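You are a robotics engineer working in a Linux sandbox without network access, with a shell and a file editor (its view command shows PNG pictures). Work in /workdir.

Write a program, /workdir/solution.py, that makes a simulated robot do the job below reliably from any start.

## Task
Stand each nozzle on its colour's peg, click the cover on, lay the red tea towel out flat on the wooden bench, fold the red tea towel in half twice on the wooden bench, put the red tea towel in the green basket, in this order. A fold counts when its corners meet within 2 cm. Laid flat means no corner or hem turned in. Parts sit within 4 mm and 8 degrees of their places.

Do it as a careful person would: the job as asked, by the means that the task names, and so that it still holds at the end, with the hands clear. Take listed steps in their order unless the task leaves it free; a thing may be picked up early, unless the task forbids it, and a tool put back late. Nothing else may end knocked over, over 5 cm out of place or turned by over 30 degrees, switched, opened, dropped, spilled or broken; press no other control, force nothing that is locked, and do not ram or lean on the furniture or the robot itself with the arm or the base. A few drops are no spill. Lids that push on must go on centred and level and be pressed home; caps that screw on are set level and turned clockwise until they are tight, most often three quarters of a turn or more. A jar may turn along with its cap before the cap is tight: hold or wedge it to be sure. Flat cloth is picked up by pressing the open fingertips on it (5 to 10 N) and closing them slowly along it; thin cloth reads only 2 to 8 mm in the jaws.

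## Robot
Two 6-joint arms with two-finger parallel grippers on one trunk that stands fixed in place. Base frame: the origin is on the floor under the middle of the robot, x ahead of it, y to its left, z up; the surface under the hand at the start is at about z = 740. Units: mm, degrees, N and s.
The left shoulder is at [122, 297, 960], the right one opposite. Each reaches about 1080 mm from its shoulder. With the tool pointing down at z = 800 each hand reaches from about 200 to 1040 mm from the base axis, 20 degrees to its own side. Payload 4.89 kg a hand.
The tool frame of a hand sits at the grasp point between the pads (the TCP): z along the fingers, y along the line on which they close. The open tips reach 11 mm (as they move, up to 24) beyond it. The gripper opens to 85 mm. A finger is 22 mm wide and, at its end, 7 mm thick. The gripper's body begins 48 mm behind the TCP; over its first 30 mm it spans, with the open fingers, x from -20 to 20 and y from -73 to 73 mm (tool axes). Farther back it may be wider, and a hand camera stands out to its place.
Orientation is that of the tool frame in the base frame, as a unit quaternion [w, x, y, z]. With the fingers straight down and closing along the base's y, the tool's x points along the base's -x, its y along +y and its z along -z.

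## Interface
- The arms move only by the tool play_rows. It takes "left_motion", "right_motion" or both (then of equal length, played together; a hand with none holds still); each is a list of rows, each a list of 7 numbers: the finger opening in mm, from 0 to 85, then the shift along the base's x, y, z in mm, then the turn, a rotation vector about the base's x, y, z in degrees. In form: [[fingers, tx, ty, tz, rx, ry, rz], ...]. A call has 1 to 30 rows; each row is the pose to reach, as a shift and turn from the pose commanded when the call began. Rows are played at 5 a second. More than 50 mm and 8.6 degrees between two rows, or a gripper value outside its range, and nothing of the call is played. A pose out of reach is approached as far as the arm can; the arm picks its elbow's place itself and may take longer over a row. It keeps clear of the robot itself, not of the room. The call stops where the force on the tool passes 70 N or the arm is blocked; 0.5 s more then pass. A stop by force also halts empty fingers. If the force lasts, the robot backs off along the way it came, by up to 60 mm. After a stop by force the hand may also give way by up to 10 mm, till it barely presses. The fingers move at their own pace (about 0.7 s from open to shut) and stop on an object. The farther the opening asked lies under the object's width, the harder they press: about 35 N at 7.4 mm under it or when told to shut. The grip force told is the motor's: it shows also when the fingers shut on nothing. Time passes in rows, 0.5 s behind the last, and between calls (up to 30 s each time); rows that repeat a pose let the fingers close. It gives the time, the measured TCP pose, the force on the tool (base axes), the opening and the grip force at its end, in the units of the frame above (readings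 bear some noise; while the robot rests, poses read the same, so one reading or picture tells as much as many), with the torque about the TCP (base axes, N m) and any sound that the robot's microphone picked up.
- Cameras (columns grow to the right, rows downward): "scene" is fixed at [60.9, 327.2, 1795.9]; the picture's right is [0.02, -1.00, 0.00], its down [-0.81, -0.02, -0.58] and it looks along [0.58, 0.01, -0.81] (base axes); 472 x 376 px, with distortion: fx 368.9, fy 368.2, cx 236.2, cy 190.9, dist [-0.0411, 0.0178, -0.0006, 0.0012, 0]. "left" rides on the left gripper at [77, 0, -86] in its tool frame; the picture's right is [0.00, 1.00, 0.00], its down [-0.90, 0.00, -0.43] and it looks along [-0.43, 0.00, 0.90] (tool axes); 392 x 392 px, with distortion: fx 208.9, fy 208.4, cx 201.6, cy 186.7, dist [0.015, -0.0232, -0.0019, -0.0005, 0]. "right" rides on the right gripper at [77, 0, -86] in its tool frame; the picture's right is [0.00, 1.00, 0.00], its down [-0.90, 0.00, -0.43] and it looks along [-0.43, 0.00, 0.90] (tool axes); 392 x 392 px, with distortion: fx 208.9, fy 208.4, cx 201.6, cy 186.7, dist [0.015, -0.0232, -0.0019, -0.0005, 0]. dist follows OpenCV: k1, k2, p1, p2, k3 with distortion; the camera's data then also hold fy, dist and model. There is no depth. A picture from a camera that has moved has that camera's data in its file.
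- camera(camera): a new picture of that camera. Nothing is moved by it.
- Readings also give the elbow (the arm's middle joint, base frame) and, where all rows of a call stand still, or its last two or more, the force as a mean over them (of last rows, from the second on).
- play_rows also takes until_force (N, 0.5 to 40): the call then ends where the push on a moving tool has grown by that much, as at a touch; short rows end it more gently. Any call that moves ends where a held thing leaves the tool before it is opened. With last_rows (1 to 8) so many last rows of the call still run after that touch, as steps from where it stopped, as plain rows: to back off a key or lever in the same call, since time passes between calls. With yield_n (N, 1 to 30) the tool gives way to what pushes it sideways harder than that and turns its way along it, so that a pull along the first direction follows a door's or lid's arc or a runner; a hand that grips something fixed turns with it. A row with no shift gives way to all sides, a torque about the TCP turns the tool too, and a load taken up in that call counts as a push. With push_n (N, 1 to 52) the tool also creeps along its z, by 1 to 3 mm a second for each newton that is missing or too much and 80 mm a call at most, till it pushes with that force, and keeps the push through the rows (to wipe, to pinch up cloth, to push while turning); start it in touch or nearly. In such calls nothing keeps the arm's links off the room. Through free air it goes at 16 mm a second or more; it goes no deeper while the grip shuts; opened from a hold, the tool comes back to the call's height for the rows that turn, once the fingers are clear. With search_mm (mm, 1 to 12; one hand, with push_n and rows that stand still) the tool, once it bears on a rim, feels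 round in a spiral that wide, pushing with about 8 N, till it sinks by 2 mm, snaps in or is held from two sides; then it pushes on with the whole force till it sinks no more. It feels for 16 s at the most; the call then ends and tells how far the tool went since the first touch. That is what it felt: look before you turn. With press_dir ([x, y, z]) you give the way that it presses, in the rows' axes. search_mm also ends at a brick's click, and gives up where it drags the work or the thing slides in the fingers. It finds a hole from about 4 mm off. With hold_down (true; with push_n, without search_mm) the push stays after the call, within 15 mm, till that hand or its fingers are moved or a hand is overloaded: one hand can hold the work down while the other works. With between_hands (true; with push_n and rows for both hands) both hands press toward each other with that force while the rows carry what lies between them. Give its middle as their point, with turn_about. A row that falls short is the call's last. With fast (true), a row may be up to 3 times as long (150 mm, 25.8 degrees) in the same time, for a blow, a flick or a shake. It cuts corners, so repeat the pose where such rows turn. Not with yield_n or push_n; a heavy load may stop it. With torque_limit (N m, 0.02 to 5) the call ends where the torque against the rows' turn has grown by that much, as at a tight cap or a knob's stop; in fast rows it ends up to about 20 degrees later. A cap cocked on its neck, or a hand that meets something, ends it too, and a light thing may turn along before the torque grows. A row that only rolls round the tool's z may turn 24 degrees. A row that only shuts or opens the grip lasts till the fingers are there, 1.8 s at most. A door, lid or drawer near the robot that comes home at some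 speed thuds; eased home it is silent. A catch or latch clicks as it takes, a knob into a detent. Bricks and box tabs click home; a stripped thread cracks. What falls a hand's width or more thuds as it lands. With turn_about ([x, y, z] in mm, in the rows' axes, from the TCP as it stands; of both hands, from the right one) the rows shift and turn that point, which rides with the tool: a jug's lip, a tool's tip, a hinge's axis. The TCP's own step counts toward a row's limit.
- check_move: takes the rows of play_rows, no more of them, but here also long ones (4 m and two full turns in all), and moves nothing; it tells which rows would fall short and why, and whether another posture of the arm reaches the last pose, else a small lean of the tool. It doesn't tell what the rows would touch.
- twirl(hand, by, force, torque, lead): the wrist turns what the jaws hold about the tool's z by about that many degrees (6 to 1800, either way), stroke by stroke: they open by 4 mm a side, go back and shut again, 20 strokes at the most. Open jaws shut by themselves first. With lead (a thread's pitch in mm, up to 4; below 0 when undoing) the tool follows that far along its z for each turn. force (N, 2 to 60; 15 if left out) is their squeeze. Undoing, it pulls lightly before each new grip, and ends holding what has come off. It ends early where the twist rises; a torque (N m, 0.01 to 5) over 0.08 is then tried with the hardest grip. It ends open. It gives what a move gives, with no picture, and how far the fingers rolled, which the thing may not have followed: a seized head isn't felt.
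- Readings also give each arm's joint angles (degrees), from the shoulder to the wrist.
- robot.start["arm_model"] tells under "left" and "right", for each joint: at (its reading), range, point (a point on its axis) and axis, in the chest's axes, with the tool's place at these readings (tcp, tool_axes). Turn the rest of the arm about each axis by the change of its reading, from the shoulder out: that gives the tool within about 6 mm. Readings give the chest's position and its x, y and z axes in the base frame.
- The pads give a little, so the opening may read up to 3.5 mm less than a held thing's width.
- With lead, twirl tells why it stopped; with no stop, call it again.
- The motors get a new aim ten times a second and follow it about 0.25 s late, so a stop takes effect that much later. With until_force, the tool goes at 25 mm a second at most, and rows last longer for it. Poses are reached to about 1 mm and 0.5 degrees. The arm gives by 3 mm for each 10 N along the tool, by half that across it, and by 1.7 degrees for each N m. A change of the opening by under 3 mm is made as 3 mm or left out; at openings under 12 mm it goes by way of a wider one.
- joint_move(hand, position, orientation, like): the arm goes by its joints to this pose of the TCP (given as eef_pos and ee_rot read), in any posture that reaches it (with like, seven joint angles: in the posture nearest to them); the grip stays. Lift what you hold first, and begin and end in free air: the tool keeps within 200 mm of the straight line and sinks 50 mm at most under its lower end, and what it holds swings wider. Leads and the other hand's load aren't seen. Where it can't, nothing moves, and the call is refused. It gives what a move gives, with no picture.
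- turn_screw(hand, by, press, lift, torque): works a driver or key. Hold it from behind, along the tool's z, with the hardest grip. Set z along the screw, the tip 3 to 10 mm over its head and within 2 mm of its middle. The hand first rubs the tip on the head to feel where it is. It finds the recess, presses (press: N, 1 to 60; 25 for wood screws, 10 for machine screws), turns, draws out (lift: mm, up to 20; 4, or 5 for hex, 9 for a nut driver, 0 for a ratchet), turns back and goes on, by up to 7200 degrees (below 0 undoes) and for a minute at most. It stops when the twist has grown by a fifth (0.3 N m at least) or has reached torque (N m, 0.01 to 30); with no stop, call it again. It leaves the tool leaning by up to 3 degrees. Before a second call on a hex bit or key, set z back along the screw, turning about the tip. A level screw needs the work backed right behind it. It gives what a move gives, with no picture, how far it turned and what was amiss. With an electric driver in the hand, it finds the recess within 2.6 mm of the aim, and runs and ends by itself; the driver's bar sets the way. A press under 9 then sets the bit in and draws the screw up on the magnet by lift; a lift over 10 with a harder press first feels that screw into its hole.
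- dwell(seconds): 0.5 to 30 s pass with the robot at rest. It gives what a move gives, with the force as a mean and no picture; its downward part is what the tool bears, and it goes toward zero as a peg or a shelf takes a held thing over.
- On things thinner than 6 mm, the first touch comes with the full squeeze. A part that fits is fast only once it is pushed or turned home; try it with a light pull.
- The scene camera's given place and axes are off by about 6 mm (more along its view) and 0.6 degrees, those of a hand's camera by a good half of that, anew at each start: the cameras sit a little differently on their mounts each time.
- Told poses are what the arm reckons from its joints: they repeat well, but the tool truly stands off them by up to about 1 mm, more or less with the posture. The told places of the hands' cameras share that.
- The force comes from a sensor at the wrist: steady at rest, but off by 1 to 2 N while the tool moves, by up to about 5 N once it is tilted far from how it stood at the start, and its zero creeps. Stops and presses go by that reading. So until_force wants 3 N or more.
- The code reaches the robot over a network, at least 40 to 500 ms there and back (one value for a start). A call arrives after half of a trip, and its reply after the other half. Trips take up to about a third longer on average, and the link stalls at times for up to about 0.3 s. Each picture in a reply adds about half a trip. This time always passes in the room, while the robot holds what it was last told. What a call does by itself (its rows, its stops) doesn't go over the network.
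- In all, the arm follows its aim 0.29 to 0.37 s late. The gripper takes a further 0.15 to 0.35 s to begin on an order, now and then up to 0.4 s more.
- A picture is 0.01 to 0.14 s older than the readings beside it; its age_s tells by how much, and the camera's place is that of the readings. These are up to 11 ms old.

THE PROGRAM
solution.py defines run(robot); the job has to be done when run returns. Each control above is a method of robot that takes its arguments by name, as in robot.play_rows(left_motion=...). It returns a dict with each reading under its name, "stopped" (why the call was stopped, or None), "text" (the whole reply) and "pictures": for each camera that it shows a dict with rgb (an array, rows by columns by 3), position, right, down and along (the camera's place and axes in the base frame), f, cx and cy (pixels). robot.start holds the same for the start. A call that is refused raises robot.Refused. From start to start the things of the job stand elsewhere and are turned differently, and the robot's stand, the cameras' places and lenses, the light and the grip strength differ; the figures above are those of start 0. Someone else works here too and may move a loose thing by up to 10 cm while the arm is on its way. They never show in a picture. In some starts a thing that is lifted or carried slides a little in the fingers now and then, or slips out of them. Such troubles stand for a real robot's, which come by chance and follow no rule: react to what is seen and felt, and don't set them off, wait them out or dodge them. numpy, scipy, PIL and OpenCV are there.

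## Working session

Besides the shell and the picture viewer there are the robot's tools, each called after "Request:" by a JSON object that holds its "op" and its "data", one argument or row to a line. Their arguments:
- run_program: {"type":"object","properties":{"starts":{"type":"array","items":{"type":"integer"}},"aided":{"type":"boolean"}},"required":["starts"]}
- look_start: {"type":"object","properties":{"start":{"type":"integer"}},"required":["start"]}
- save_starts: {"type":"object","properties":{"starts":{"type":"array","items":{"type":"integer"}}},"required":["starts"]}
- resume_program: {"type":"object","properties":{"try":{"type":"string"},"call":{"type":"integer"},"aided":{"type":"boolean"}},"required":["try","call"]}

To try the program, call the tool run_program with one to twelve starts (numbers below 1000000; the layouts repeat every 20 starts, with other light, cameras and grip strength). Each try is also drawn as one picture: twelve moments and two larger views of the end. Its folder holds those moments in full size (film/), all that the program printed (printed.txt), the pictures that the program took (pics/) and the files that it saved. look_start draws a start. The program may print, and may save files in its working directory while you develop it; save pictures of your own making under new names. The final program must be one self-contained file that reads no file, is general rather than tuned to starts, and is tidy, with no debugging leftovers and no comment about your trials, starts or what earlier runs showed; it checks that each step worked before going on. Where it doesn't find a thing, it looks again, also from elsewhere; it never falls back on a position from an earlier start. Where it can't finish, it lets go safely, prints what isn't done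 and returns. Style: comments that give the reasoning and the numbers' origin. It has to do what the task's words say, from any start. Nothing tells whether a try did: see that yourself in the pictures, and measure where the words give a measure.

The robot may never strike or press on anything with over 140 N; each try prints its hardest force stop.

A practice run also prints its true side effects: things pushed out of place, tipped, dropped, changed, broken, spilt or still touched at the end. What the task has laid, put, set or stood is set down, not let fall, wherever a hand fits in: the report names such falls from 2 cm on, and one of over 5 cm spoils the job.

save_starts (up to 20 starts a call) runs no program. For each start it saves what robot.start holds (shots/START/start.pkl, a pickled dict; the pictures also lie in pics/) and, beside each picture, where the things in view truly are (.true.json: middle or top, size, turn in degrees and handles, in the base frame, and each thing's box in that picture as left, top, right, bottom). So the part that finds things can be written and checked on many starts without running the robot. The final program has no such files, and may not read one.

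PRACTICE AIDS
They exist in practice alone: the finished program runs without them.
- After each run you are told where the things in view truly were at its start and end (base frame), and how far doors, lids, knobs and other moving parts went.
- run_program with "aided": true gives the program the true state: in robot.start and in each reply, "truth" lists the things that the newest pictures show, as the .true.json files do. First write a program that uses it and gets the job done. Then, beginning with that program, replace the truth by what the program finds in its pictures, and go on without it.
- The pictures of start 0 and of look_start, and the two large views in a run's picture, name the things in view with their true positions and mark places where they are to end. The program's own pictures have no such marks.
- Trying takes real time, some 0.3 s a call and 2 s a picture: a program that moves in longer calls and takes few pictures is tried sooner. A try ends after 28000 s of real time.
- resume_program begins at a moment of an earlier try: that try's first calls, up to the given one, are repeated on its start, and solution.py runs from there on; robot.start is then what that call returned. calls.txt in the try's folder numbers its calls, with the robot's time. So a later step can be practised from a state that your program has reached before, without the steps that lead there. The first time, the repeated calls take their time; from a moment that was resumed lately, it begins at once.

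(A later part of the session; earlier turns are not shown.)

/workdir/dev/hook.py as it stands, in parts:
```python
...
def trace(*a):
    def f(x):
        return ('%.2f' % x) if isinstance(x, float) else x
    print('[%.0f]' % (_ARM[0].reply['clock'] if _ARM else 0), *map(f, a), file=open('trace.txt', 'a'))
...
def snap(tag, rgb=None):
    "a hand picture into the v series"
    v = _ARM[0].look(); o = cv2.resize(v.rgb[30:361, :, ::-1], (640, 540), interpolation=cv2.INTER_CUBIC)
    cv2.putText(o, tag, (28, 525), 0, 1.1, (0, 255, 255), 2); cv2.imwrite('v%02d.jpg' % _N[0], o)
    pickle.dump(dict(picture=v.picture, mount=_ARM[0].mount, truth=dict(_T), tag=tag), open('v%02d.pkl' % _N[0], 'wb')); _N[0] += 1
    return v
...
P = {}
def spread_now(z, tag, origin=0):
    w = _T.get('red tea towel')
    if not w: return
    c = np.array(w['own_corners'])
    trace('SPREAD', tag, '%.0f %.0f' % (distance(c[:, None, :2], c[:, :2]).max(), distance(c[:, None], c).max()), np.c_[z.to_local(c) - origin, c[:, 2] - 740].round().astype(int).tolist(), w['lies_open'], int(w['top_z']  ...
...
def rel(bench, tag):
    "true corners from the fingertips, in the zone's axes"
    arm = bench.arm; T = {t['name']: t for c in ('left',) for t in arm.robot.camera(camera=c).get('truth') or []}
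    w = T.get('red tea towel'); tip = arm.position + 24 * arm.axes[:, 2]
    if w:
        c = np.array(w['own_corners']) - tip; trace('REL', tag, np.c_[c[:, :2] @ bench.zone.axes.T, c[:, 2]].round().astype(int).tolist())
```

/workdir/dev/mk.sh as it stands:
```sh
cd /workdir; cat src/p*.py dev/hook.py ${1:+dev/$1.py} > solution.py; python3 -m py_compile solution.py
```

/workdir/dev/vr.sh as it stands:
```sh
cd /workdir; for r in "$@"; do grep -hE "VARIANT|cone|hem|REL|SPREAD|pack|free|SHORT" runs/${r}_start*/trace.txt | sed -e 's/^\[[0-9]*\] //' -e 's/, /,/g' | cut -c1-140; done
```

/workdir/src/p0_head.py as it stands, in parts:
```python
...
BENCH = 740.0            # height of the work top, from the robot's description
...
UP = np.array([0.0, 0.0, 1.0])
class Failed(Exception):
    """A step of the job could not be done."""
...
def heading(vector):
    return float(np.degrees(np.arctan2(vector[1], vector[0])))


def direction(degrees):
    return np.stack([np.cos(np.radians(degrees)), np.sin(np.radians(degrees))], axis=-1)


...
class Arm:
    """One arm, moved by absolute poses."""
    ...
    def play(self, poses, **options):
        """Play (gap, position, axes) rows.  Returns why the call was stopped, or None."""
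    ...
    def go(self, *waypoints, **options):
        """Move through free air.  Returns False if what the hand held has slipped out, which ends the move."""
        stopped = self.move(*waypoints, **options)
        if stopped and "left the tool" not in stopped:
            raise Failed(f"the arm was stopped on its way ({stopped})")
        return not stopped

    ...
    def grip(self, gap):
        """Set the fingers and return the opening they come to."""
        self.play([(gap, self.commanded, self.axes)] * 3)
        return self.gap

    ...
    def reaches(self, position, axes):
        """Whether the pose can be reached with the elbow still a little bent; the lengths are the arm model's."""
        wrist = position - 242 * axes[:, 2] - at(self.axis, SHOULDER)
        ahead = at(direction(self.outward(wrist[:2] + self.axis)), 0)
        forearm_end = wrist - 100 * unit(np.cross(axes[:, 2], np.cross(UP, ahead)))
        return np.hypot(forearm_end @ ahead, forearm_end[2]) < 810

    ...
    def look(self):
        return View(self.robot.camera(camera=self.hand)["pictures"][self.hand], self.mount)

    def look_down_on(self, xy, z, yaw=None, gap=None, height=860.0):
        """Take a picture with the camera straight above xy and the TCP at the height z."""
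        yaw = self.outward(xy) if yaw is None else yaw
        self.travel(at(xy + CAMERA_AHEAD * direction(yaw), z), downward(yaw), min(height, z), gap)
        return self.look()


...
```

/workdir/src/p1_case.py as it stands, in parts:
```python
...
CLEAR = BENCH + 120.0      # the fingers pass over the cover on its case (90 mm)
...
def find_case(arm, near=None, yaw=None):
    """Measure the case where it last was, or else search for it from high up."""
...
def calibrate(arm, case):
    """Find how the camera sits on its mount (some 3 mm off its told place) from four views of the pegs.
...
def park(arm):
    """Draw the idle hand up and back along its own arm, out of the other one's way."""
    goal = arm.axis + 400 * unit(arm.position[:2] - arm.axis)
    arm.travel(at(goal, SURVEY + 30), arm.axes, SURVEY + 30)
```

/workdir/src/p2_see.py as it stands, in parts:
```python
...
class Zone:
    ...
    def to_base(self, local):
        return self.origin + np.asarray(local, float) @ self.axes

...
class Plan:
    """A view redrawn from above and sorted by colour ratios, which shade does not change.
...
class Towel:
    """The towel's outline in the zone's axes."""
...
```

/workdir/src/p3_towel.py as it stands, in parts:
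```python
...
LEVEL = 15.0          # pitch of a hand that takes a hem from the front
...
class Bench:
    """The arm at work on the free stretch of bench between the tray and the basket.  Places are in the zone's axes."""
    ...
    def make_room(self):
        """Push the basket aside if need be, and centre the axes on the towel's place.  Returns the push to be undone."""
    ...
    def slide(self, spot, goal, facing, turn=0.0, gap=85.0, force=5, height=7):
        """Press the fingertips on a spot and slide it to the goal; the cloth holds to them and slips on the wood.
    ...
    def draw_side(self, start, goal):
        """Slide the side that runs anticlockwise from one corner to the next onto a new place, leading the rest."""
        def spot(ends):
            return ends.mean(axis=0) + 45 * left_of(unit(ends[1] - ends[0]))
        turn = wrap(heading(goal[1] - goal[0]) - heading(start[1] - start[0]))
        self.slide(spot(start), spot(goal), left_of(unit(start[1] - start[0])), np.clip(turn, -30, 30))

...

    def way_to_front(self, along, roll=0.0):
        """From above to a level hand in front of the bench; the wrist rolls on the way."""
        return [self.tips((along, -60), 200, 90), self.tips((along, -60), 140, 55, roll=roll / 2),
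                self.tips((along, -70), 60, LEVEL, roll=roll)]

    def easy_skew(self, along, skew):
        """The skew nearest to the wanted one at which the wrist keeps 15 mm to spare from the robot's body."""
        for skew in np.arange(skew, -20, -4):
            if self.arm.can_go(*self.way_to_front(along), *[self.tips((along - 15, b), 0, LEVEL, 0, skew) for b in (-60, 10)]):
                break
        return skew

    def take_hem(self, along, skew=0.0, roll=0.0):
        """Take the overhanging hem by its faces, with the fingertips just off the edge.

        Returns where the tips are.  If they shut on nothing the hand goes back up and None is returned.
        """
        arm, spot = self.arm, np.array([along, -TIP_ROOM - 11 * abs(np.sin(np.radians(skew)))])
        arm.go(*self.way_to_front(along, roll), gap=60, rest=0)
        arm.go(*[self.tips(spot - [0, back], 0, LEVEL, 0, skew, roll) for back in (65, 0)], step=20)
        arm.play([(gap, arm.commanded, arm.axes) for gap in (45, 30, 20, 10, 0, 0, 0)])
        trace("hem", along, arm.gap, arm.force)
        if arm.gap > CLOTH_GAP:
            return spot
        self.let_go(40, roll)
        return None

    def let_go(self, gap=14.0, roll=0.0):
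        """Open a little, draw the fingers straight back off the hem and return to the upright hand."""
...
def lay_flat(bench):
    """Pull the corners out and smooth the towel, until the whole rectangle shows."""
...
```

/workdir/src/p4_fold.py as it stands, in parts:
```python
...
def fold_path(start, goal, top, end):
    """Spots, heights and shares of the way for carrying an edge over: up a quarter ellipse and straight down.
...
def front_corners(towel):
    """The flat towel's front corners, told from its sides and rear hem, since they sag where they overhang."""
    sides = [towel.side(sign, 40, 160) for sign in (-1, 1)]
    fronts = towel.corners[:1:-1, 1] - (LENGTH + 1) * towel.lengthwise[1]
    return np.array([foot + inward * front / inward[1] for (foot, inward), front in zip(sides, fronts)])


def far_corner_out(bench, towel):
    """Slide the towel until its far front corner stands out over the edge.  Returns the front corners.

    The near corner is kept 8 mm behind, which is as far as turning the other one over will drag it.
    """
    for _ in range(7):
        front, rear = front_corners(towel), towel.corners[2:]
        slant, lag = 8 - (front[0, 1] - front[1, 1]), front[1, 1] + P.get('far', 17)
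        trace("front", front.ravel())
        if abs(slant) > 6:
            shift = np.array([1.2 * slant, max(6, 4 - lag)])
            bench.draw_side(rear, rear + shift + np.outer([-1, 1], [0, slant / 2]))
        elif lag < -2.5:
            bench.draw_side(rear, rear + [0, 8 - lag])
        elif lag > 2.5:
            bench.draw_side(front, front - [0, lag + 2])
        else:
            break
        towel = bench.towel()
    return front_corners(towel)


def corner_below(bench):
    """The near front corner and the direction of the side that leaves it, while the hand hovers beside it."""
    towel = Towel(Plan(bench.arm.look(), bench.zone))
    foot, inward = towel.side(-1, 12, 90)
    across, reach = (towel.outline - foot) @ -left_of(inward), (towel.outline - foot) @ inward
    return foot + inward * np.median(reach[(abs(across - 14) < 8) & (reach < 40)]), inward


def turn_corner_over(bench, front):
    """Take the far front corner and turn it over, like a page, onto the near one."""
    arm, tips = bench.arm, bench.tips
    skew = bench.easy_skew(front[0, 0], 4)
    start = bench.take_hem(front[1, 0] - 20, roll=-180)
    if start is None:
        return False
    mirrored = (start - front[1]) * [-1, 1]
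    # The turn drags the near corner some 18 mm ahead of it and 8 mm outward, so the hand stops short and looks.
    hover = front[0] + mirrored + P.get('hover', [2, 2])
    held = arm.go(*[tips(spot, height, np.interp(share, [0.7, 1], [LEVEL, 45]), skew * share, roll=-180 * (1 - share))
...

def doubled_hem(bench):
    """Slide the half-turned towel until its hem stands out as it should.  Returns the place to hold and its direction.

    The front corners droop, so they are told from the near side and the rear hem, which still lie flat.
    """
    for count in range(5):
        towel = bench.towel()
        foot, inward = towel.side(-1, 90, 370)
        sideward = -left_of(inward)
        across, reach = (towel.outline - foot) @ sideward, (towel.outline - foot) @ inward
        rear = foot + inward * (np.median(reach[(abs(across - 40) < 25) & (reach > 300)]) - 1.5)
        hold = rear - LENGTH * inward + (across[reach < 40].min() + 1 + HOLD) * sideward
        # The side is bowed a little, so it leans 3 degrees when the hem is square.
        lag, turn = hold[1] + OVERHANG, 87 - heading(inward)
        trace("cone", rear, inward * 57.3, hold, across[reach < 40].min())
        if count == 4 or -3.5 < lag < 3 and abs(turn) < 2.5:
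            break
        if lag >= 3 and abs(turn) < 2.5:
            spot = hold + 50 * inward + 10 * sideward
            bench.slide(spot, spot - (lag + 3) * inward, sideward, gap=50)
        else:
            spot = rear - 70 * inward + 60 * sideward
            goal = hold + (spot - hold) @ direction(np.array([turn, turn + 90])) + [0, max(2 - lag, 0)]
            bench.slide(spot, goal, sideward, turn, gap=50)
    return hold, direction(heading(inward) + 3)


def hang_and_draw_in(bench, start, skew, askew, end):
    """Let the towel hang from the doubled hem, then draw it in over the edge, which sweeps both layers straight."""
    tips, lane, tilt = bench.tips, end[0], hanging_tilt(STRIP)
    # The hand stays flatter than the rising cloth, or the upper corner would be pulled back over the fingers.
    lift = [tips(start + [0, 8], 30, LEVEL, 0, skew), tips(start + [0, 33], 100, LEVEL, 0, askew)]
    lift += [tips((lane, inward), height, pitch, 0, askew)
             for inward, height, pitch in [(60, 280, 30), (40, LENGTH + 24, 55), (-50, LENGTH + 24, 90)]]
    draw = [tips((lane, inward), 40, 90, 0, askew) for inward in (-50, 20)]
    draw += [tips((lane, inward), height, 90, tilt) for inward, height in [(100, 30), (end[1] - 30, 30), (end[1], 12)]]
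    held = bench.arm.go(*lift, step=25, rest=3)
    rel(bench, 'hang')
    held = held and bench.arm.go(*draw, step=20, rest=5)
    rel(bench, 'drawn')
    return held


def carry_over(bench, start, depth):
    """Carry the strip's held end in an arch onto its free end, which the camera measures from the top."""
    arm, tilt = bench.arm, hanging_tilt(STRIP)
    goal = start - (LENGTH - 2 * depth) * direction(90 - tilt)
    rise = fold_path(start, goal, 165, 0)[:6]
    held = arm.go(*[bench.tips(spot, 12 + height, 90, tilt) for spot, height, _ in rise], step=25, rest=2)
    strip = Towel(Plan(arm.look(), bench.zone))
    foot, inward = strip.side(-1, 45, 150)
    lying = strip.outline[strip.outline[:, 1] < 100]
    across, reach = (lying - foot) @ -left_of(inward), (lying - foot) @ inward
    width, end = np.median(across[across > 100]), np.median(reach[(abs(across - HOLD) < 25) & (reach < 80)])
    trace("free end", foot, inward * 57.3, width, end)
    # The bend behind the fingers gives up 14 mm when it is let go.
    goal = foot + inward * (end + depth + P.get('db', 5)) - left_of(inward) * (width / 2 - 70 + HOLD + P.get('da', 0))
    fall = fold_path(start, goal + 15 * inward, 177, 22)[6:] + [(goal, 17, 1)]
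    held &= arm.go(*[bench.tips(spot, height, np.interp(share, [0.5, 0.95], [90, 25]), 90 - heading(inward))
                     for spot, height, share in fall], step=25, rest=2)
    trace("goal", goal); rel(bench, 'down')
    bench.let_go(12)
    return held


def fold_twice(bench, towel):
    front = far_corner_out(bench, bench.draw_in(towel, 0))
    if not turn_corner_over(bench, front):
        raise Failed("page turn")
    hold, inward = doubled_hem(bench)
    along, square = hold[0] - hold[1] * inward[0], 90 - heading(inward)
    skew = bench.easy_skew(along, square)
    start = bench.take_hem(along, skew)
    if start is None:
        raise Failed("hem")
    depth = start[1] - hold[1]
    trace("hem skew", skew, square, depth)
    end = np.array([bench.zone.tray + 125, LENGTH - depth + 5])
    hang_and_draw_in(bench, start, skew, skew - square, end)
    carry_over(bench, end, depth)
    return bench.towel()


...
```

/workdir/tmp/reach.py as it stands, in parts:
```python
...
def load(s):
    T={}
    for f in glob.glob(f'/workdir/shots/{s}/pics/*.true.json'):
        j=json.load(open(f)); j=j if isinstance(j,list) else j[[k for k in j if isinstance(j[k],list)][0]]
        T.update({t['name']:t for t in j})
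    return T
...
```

Request:
{"op": "resume_program", "data": {
  "try": "062_start11",
  "call": 103,
  "aided": true
}}

```text
start 11: the program crashed; ended at 263 s after 19 calls; force stops 0; side effects: towel basket was pushed out of place; tips towel is still touched; picture: runs/072_start11/film.png
truly, at the start (base frame, mm): red piping nozzle middle [583.0, 233.0, 766.0], turned -135.0 degrees; orange piping nozzle middle [474.0, 257.0, 766.0], turned -135.0 degrees; yellow piping nozzle middle [651.0, 165.0, 766.0], turned -135.0 degrees; green piping nozzle middle [516.0, 300.0, 766.0], turned -135.0 degrees; blue piping nozzle middle [608.0, 123.0, 766.0], turned -135.0 degrees; purple piping nozzle middle [541.0, 190.0, 766.0], turned -135.0 degrees; case cover middle [610.0, 370.0, 784.0], turned -135.0 degrees; red tea towel middle [846.0, 495.0, 759.0], its own corners [[944.0, 497.0, 741.0], [928.0, 422.0, 741.0], [731.0, 543.0, 741.0], [847.0, 643.0, 741.0]], 26% lying open; wooden bench top [996.0, 362.0, 740.0], turned -135.0 degrees; towel basket top [1039.0, 665.0, 744.0], turned -111.0 degrees; nozzle tray middle [617.0, 267.0, 746.0], turned -135.0 degrees; nozzle case middle [721.0, 260.0, 765.0], turned -135.0 degrees
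truly, at the end (base frame, mm): red piping nozzle middle [583.0, 233.0, 766.0], turned -135.0 degrees; orange piping nozzle middle [474.0, 257.0, 766.0], turned -135.0 degrees; yellow piping nozzle middle [651.0, 165.0, 766.0], turned -135.0 degrees; green piping nozzle middle [516.0, 300.0, 766.0], turned -135.0 degrees; blue piping nozzle middle [608.0, 123.0, 766.0], turned -135.0 degrees; purple piping nozzle middle [541.0, 190.0, 766.0], turned -135.0 degrees; case cover middle [610.0, 370.0, 784.0], turned -135.0 degrees; red tea towel middle [836.0, 457.0, 743.0], its own corners [[626.0, 544.0, 742.0], [625.0, 538.0, 743.0], [950.0, 273.0, 759.0], [961.0, 269.0, 749.0]], 50% lying open; wooden bench top [996.0, 362.0, 740.0], turned -135.0 degrees; towel basket top [1093.0, 719.0, 744.0], turned -111.0 degrees; nozzle case middle [721.0, 260.0, 765.0], turned -135.0 degrees; nozzle leaflet middle [969.0, -50.0, 873.0], turned -135.0 degrees; nozzle tray middle [617.0, 267.0, 746.0], turned -135.0 degrees; green basket middle [1093.0, 719.0, 760.0], turned -111.0 degrees
Traceback (most recent call last):
  File "solution.py", line 1474, in run
    carry_over(bench, end, depth)
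    ~~~~~~~~~~^^^^^^^^^^^^^^^^^^^
  File "solution.py", line 1282, in carry_over
    foot, inward = strip.side(-1, 45, 150)
                   ~~~~~~~~~~^^^^^^^^^^^^^
  File "solution.py", line 770, in side
    raise Failed("the towel does not lie as expected")
<run_path>.Failed: the towel does not lie as expected
```

```bash
cd /workdir && sh dev/vr.sh 069 070 071 072
```

```text
VARIANT {'scoop': [8,15,0]}
cone [-162.5  413.6] [ 1.5 57.3] [-122.3  -18.7] 1.71
REL scooped [[231,310,-23],[-33,420,-23],[-39,-10,-29],[-45,-2,-8]]
hem -122.73 2.30 [-2.4 -0.9 -1.8]
REL held [[231,310,-6],[-33,420,-6],[-38,-5,-2],[-44,1,6]]
REL hang [[-26,-12,-437],[-23,-15,-429],[-42,9,-6],[-42,16,-4]]
REL drawn [[-74,-420,-11],[-73,-415,-9],[-43,9,-2],[-43,12,-8]]
free end [-124.1    0. ] [ 3.3 57.2] 139.48 -5.48
REL down [[-49,-14,-16],[-49,-10,-14],[-42,1,-3],[-43,2,2]]
SPREAD folded 17 25 [[-124,0,1],[-124,4,3],[-117,13,13],[-117,16,19]] 0.26 26
pack 222.45 154.52
VARIANT {'scoop': [8,15,0]}
cone [-176.7  411.7] [ 1.7 57.3] [-140.5  -20.6] -0.59
REL scooped [[229,293,-21],[-29,417,-23],[-46,-12,-20],[-44,-6,1]]
hem -140.91 2.80 [ 1.4 -0.6  0.3]
REL held [[229,293,-5],[-29,417,-7],[-47,-9,8],[-39,-1,19]]
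REL hang [[-31,0,-430],[-42,-3,-423],[-46,8,9],[-34,22,3]]
REL drawn [[-78,-418,-10],[-83,-415,-10],[-48,4,9],[-42,13,-1]]
free end [-138.1    0. ] [ 5.4 57. ] 142.81 4.60
REL down [[-44,-21,-15],[-48,-18,-14],[-48,-2,5],[-39,8,15]]
SPREAD folded 16 22 [[-129,3,2],[-134,5,2],[-133,15,4],[-127,19,17]] 0.26 27
pack 221.61 154.05
VARIANT {'over': 14}
cone [-162.5  413.6] [ 1.5 57.3] [-122.3  -18.7] 1.71
cone [-154.5  419.5] [ 3.  57.2] [-124.8  -13.6] 2.28
hem -124.80 2.90 [-0.8 -2.7  9.1]
REL held [[233,308,-1],[-23,423,-1],[-46,-9,4],[-43,-2,12]]
REL hang [[-30,6,-433],[-37,11,-421],[-47,-2,11],[-42,12,1]]
REL drawn [[-82,-417,-11],[-89,-412,-11],[-45,8,9],[-43,15,-3]]
free end [-140.8    0. ] [ 4.8 57.1] 144.04 4.94
REL down [[-44,-9,-16],[-50,-4,-15],[-47,-5,3],[-39,11,16]]
SPREAD folded 8 14 [[-133,8,1],[-139,13,2],[-133,8,8],[-133,16,13]] 0.26 27
pack 222.93 153.02
VARIANT {'over': 14}
cone [-176.7  411.7] [ 1.7 57.3] [-141.1  -20.5] -1.41
cone [-168.5  419.4] [ 3.  57.2] [-142.4  -13.5] -1.27
hem -142.37 3.20 [-5.3  3.5  6.8]
REL held [[231,293,1],[-22,424,-1],[-48,-8,-4],[-42,-3,14]]
REL hang [[-39,6,-430],[-52,12,-420],[-47,5,9],[-32,23,1]]
REL drawn [[-80,-418,-9],[-85,-414,-8],[-48,2,8],[-42,14,-2]]
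SHORT carry_over None [ 159.8 -124.2 -165.7] [-1.5,85.3,0.0,1.6,87.4,89.7,51.3]  right_elbow: [-51.9,-445.2,1368.9] left joints allow a turn
```

```bash
cd /workdir && python3 - <<'EOF'
import pickle,glob,numpy as np
for s in (0,11):
    d=pickle.load(open(f'shots/{s}/start.pkl','rb')); m=d['arm_model']['left']; print(np.round(m['point'],0).tolist(), d['chest position'])
EOF
tail -4 runs/072_start11/calls.txt | cut -c1-250; grep SHORT runs/072_start11/trace.txt; cat dev/kin.py | head -40
```

```text
[[60.0, 420.0, 0.0], [122.0, 297.0, 0.0], [122.0, 297.0, 0.0], [-42.0, 360.0, 408.0], [303.0, 535.0, 346.0], [360.0, 421.0, 346.0], [450.0, 466.0, 246.0]] [-0.1, 0.1, 960.0]
[[60.0, 420.0, 0.0], [98.0, 287.0, 0.0], [98.0, 287.0, 0.0], [-24.0, 389.0, 415.0], [349.0, 495.0, 364.0], [384.0, 373.0, 364.0], [481.0, 401.0, 264.0]] [0.0, -0.2, 960.2]
119 261.6 s play_rows
120 261.7 s camera
121 262.6 s play_rows
122 262.7 s camera
[263] SHORT carry_over None [ 159.8 -124.2 -165.7] [-1.5, 85.3, 0.0, 1.6, 87.4, 89.7, 51.3]  right_elbow: [-51.9, -445.2, 1368.9] left joints allow a turn about the tool's z of: [220.0, -120.0] chest position: [0.0, -0.2, 960.2] chest axes: [[1.0, 0.0, 0.0], [0.0, 1.0, 0.0], [0.0, 0.0, 1.0]]
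import pickle,numpy as np
from scipy.spatial.transform import Rotation as R
st=pickle.load(open('/workdir/shots/0/start.pkl','rb'))
M=st['arm_model']['left']
def fk(q,M=M,pts=False):
    T=np.eye(4); P=[]
    for i in range(len(M['axis'])):
        r=R.from_rotvec(np.array(M['axis'][i])*(q[i]-M['at'][i]),degrees=True).as_matrix(); p=np.array(M['point'][i],float)
        P.append(T[:3,:3]@p+T[:3,3]+[0,0,960])
        S=np.eye(4); S[:3,:3]=r; S[:3,3]=p-r@p; T=T@S
    p=T[:3,:3]@np.array(M['tcp'])+T[:3,3]+[0,0,960]; A=T[:3,:3]@np.array(M['tool_axes']).T
    return (p,A,np.array(P)) if pts else (p,A)
if False:
    for k in M: print(k,np.round(M[k],2).tolist())
from scipy.optimize import least_squares
def ik(p,A,q0):
    idx=[0,1,3,4,5,6]
    def full(x):
        q=np.zeros(7); q[idx]=x; return q
    def res(x):
        pp,AA=fk(full(x)); return np.r_[pp-p,R.from_matrix(AA@A.T).as_rotvec(degrees=True)*5,(x-q0[idx])*0.003]
    r=least_squares(res,q0[idx]); return full(r.x),np.linalg.norm(r.fun[:6])
def margin(p,A):
    "mm of reach to spare for the left arm (analytic, elbow-up, joint 5 > 0)"
    w=p-241.9*A[:,2]-np.array([60,420,960.]); r=np.hypot(w[0],w[1]); h=np.arctan2(w[1],w[0])+np.arcsin(min(1,127/r))
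    e=np.array([np.cos(h),np.sin(h),0]); n=np.array([-e[1],e[0],0])
    j5=np.cross(A[:,2],n); j5/=np.linalg.norm(j5); w1=w-100*j5
    return 832-np.hypot(w1@e,w1[2])
```

```bash
cd /workdir && cp src/p4_fold.py old/p4_062.py && cp src/p3_towel.py old/p3_062.py && python3 - <<'EOF'
import re
s=open('src/p4_fold.py').read()
a=s.index('def far_corner_out'); b=s.index('def doubled_hem')
s=s[:a]+'''def far_corner_out(bench, towel):
    """Slide the towel until its far front corner stands out over the edge.  Returns the front corners.

    The near corner stays on the edge, since turning the other one over will drag it some 8 mm out.
    """
    for _ in range(7):
        front, rear = front_corners(towel), towel.corners[2:]
        slant, lag = P.get('slant', 13) - (front[0, 1] - front[1, 1]), front[1, 1] + P.get('far', 16)
        trace("front", front.ravel())
        if abs(slant) > 5:
            shift = np.array([1.0 * slant, max(6, 4 - lag)])
            bench.draw_side(rear, rear + shift + np.outer([-1, 1], [0, slant / 2]))
        elif lag < -2.5:
            bench.draw_side(rear, rear + [0, 8 - lag])
        elif lag > 2.5:
            bench.draw_side(front, front - [0, lag + 2])
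        else:
            break
        towel = bench.towel()
    return front_corners(towel)


def corner_seen(bench, view, sign):
    """The near (-1) or far (1) front corner in a view from the front.

    Seen 60 degrees from above, an overhanging hem seems to stand out as far as it would if it did not droop.
    """
    outline = Towel(Plan(view, bench.zone)).outline
    outline = outline[outline[:, 1] < 14]
    if len(outline) < 30:
        raise Failed("the towel's hem was not found")
    tip = outline[np.argmax(outline @ [sign, -1.5])]
    offsets = (outline - tip) * [-sign, 1]
    side = outline[(abs(offsets[:, 0]) < 7) & (abs(offsets[:, 1] - 9) < 5), 0]
    hem = outline[(abs(offsets[:, 0] - 13) < 8) & (abs(offsets[:, 1]) < 8), 1]
    return np.array([np.median(side) if len(side) else tip[0], np.median(hem) if len(hem) else tip[1]])


def turn_corner_over(bench, front):
    """Take the far front corner and turn it over, like a page, onto the near one."""
    arm, tips = bench.arm, bench.tips
    view = arm.look_down_on(bench.zone.to_base(front[1] - [40, 80]), BENCH + 75, bench.zone.along, 60, CLEAR + 60)
    far = corner_seen(bench, view, 1)
    trace("far", far, front[1])
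    far[1] = (far[1] + 2 + front[1, 1]) / 2
    arm.go((arm.commanded + 90 * UP, None), rest=0)
    skew = bench.easy_skew(front[0, 0], 8)
    start = bench.take_hem(far[0] - 20, roll=-180)
    if start is None:
        return False
    rel(bench, 'far')
    mirrored = (start - far) * [-1, 1] + P.get('shift', [-3, -3])
    # The turn drags the near corner some 18 mm ahead of it and 8 mm outward, so the hand stops short and looks.
    goal = front[0] + mirrored + P.get('hover', [2, 2])
    held = arm.go(*[tips(spot, height, np.interp(share, [0.7, 1], [LEVEL, 45]), skew * share, roll=-180 * (1 - share))
                    for spot, height, share in fold_path(start, goal, P.get('top', 105), 35)], step=25, rest=2)
    for _ in range(4):
        corner = corner_seen(bench, arm.look(), -1)
        lag, goal = corner + mirrored - goal, corner + mirrored
        trace("hover", corner, lag)
        if np.hypot(*lag) < 5:
            break
        held &= arm.go(tips(goal, 33, 45, skew), step=10, rest=2)
    held &= arm.go(tips(goal, 15, P.get('pitch', 20), skew), step=10)
    trace("turned", skew, mirrored, corner, held, arm.gap)
    if P.get('peek'): snap('turned'); spread_now(bench.zone, 'held')
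    bench.let_go(16)
    return held


'''+s[b:]
a=s.index('        # The side is bowed a little'); b=s.index('def hang_and_draw_in')
s=s[:a]+'''        lag = hold[1] + P.get('over', 17)
        trace("cone", rear, inward * 57.3, hold, across[reach < 40].min())
        if count == 4 or -4 < lag < 3.5:
            break
        if lag > 0:
            spot = hold + 50 * inward + 10 * sideward
            bench.slide(spot, spot - (lag + 3) * inward, sideward, gap=50)
        else:
            spot = rear - 70 * inward + 60 * sideward
            bench.slide(spot, spot + (2 - lag) * inward, sideward, gap=50)
    # The side is bowed a little, so it leans 3 degrees when the hem is square.
    return hold, direction(heading(inward) + 3)


'''+s[b:]
s=s.replace("start = bench.take_hem(along, skew)\n    if start is None:\n        raise Failed(\"hem\")","start = bench.take_hem(along, skew, scoop=True)\n    if start is None:\n        raise Failed(\"hem\")\n    rel(bench, 'held')")
s=s.replace('''    draw += [tips((lane, inward), height, 90, tilt) for inward, height in [(100, 30), (end[1] - 30, 30), (end[1], 12)]]''',
'''    draw += [bench.steep((lane, inward), height, tilt) for inward, height in [(100, 30), (end[1] - 30, 30), (end[1], 12)]]''')
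s=s.replace("bench.tips(spot, 12 + height, 90, tilt) for spot","bench.steep(spot, 12 + height, tilt) for spot")
s=s.replace("P.get('db', 5)","P.get('db', -3)")
open('src/p4_fold.py','w').write(s)
s=open('src/p3_towel.py').read()
s=s.replace('''    def way_to_front(''','''    def steep(self, spot, height, yaw):
        """The same with the fingers as near upright as the arm's reach allows."""
        poses = [self.tips(spot, height, pitch, yaw) for pitch in range(90, 59, -3)]
        return next((pose for pose in poses if self.arm.reaches(*pose)), poses[-1])

    def way_to_front(''')
s=s.replace("def take_hem(self, along, skew=0.0, roll=0.0):","def take_hem(self, along, skew=0.0, roll=0.0, scoop=False):")
s=s.replace('''        arm.play([(gap, arm.commanded, arm.axes) for gap in (45, 30, 20, 10, 0, 0, 0)])
''','''        if scoop:
            # The lower finger first lifts the droop out of the hem, or its corner would snap downward in the grip.
            rows = [(45, 0), (40, 0), (40, 0)] + [(40, rise) for rise in (6, 12, 18, 24, 24)]
            rows += [(gap, 8 + max(gap / 2 - 4, 0)) for gap in (34, 28, 22, 16, 10, 0, 0, 0)]
        else:
            rows = [(gap, 0) for gap in (45, 30, 20, 10, 0, 0, 0)]
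        arm.play([(gap, *self.tips(spot, height, LEVEL, 0, skew, roll)) for gap, height in rows])
''')
open('src/p3_towel.py','w').write(s)
EOF
cat > dev/t3.py <<'EOF'
def run(robot):
    arm = Arm(robot, "left")
    park(Arm(robot, "right"))
    case = find_case(arm); calibrate(arm, case); case = find_case(arm, case.centre)
    bench = Bench(arm, case)
    pushed = bench.make_room()
    towel = lay_flat(bench)
    P.update(peek=1)
    towel = fold_twice(bench, towel)
    spread_now(bench.zone, 'folded'); trace('pack', towel.length, towel.width)
EOF
sh dev/mk.sh t3
```

```text
(no output)
```

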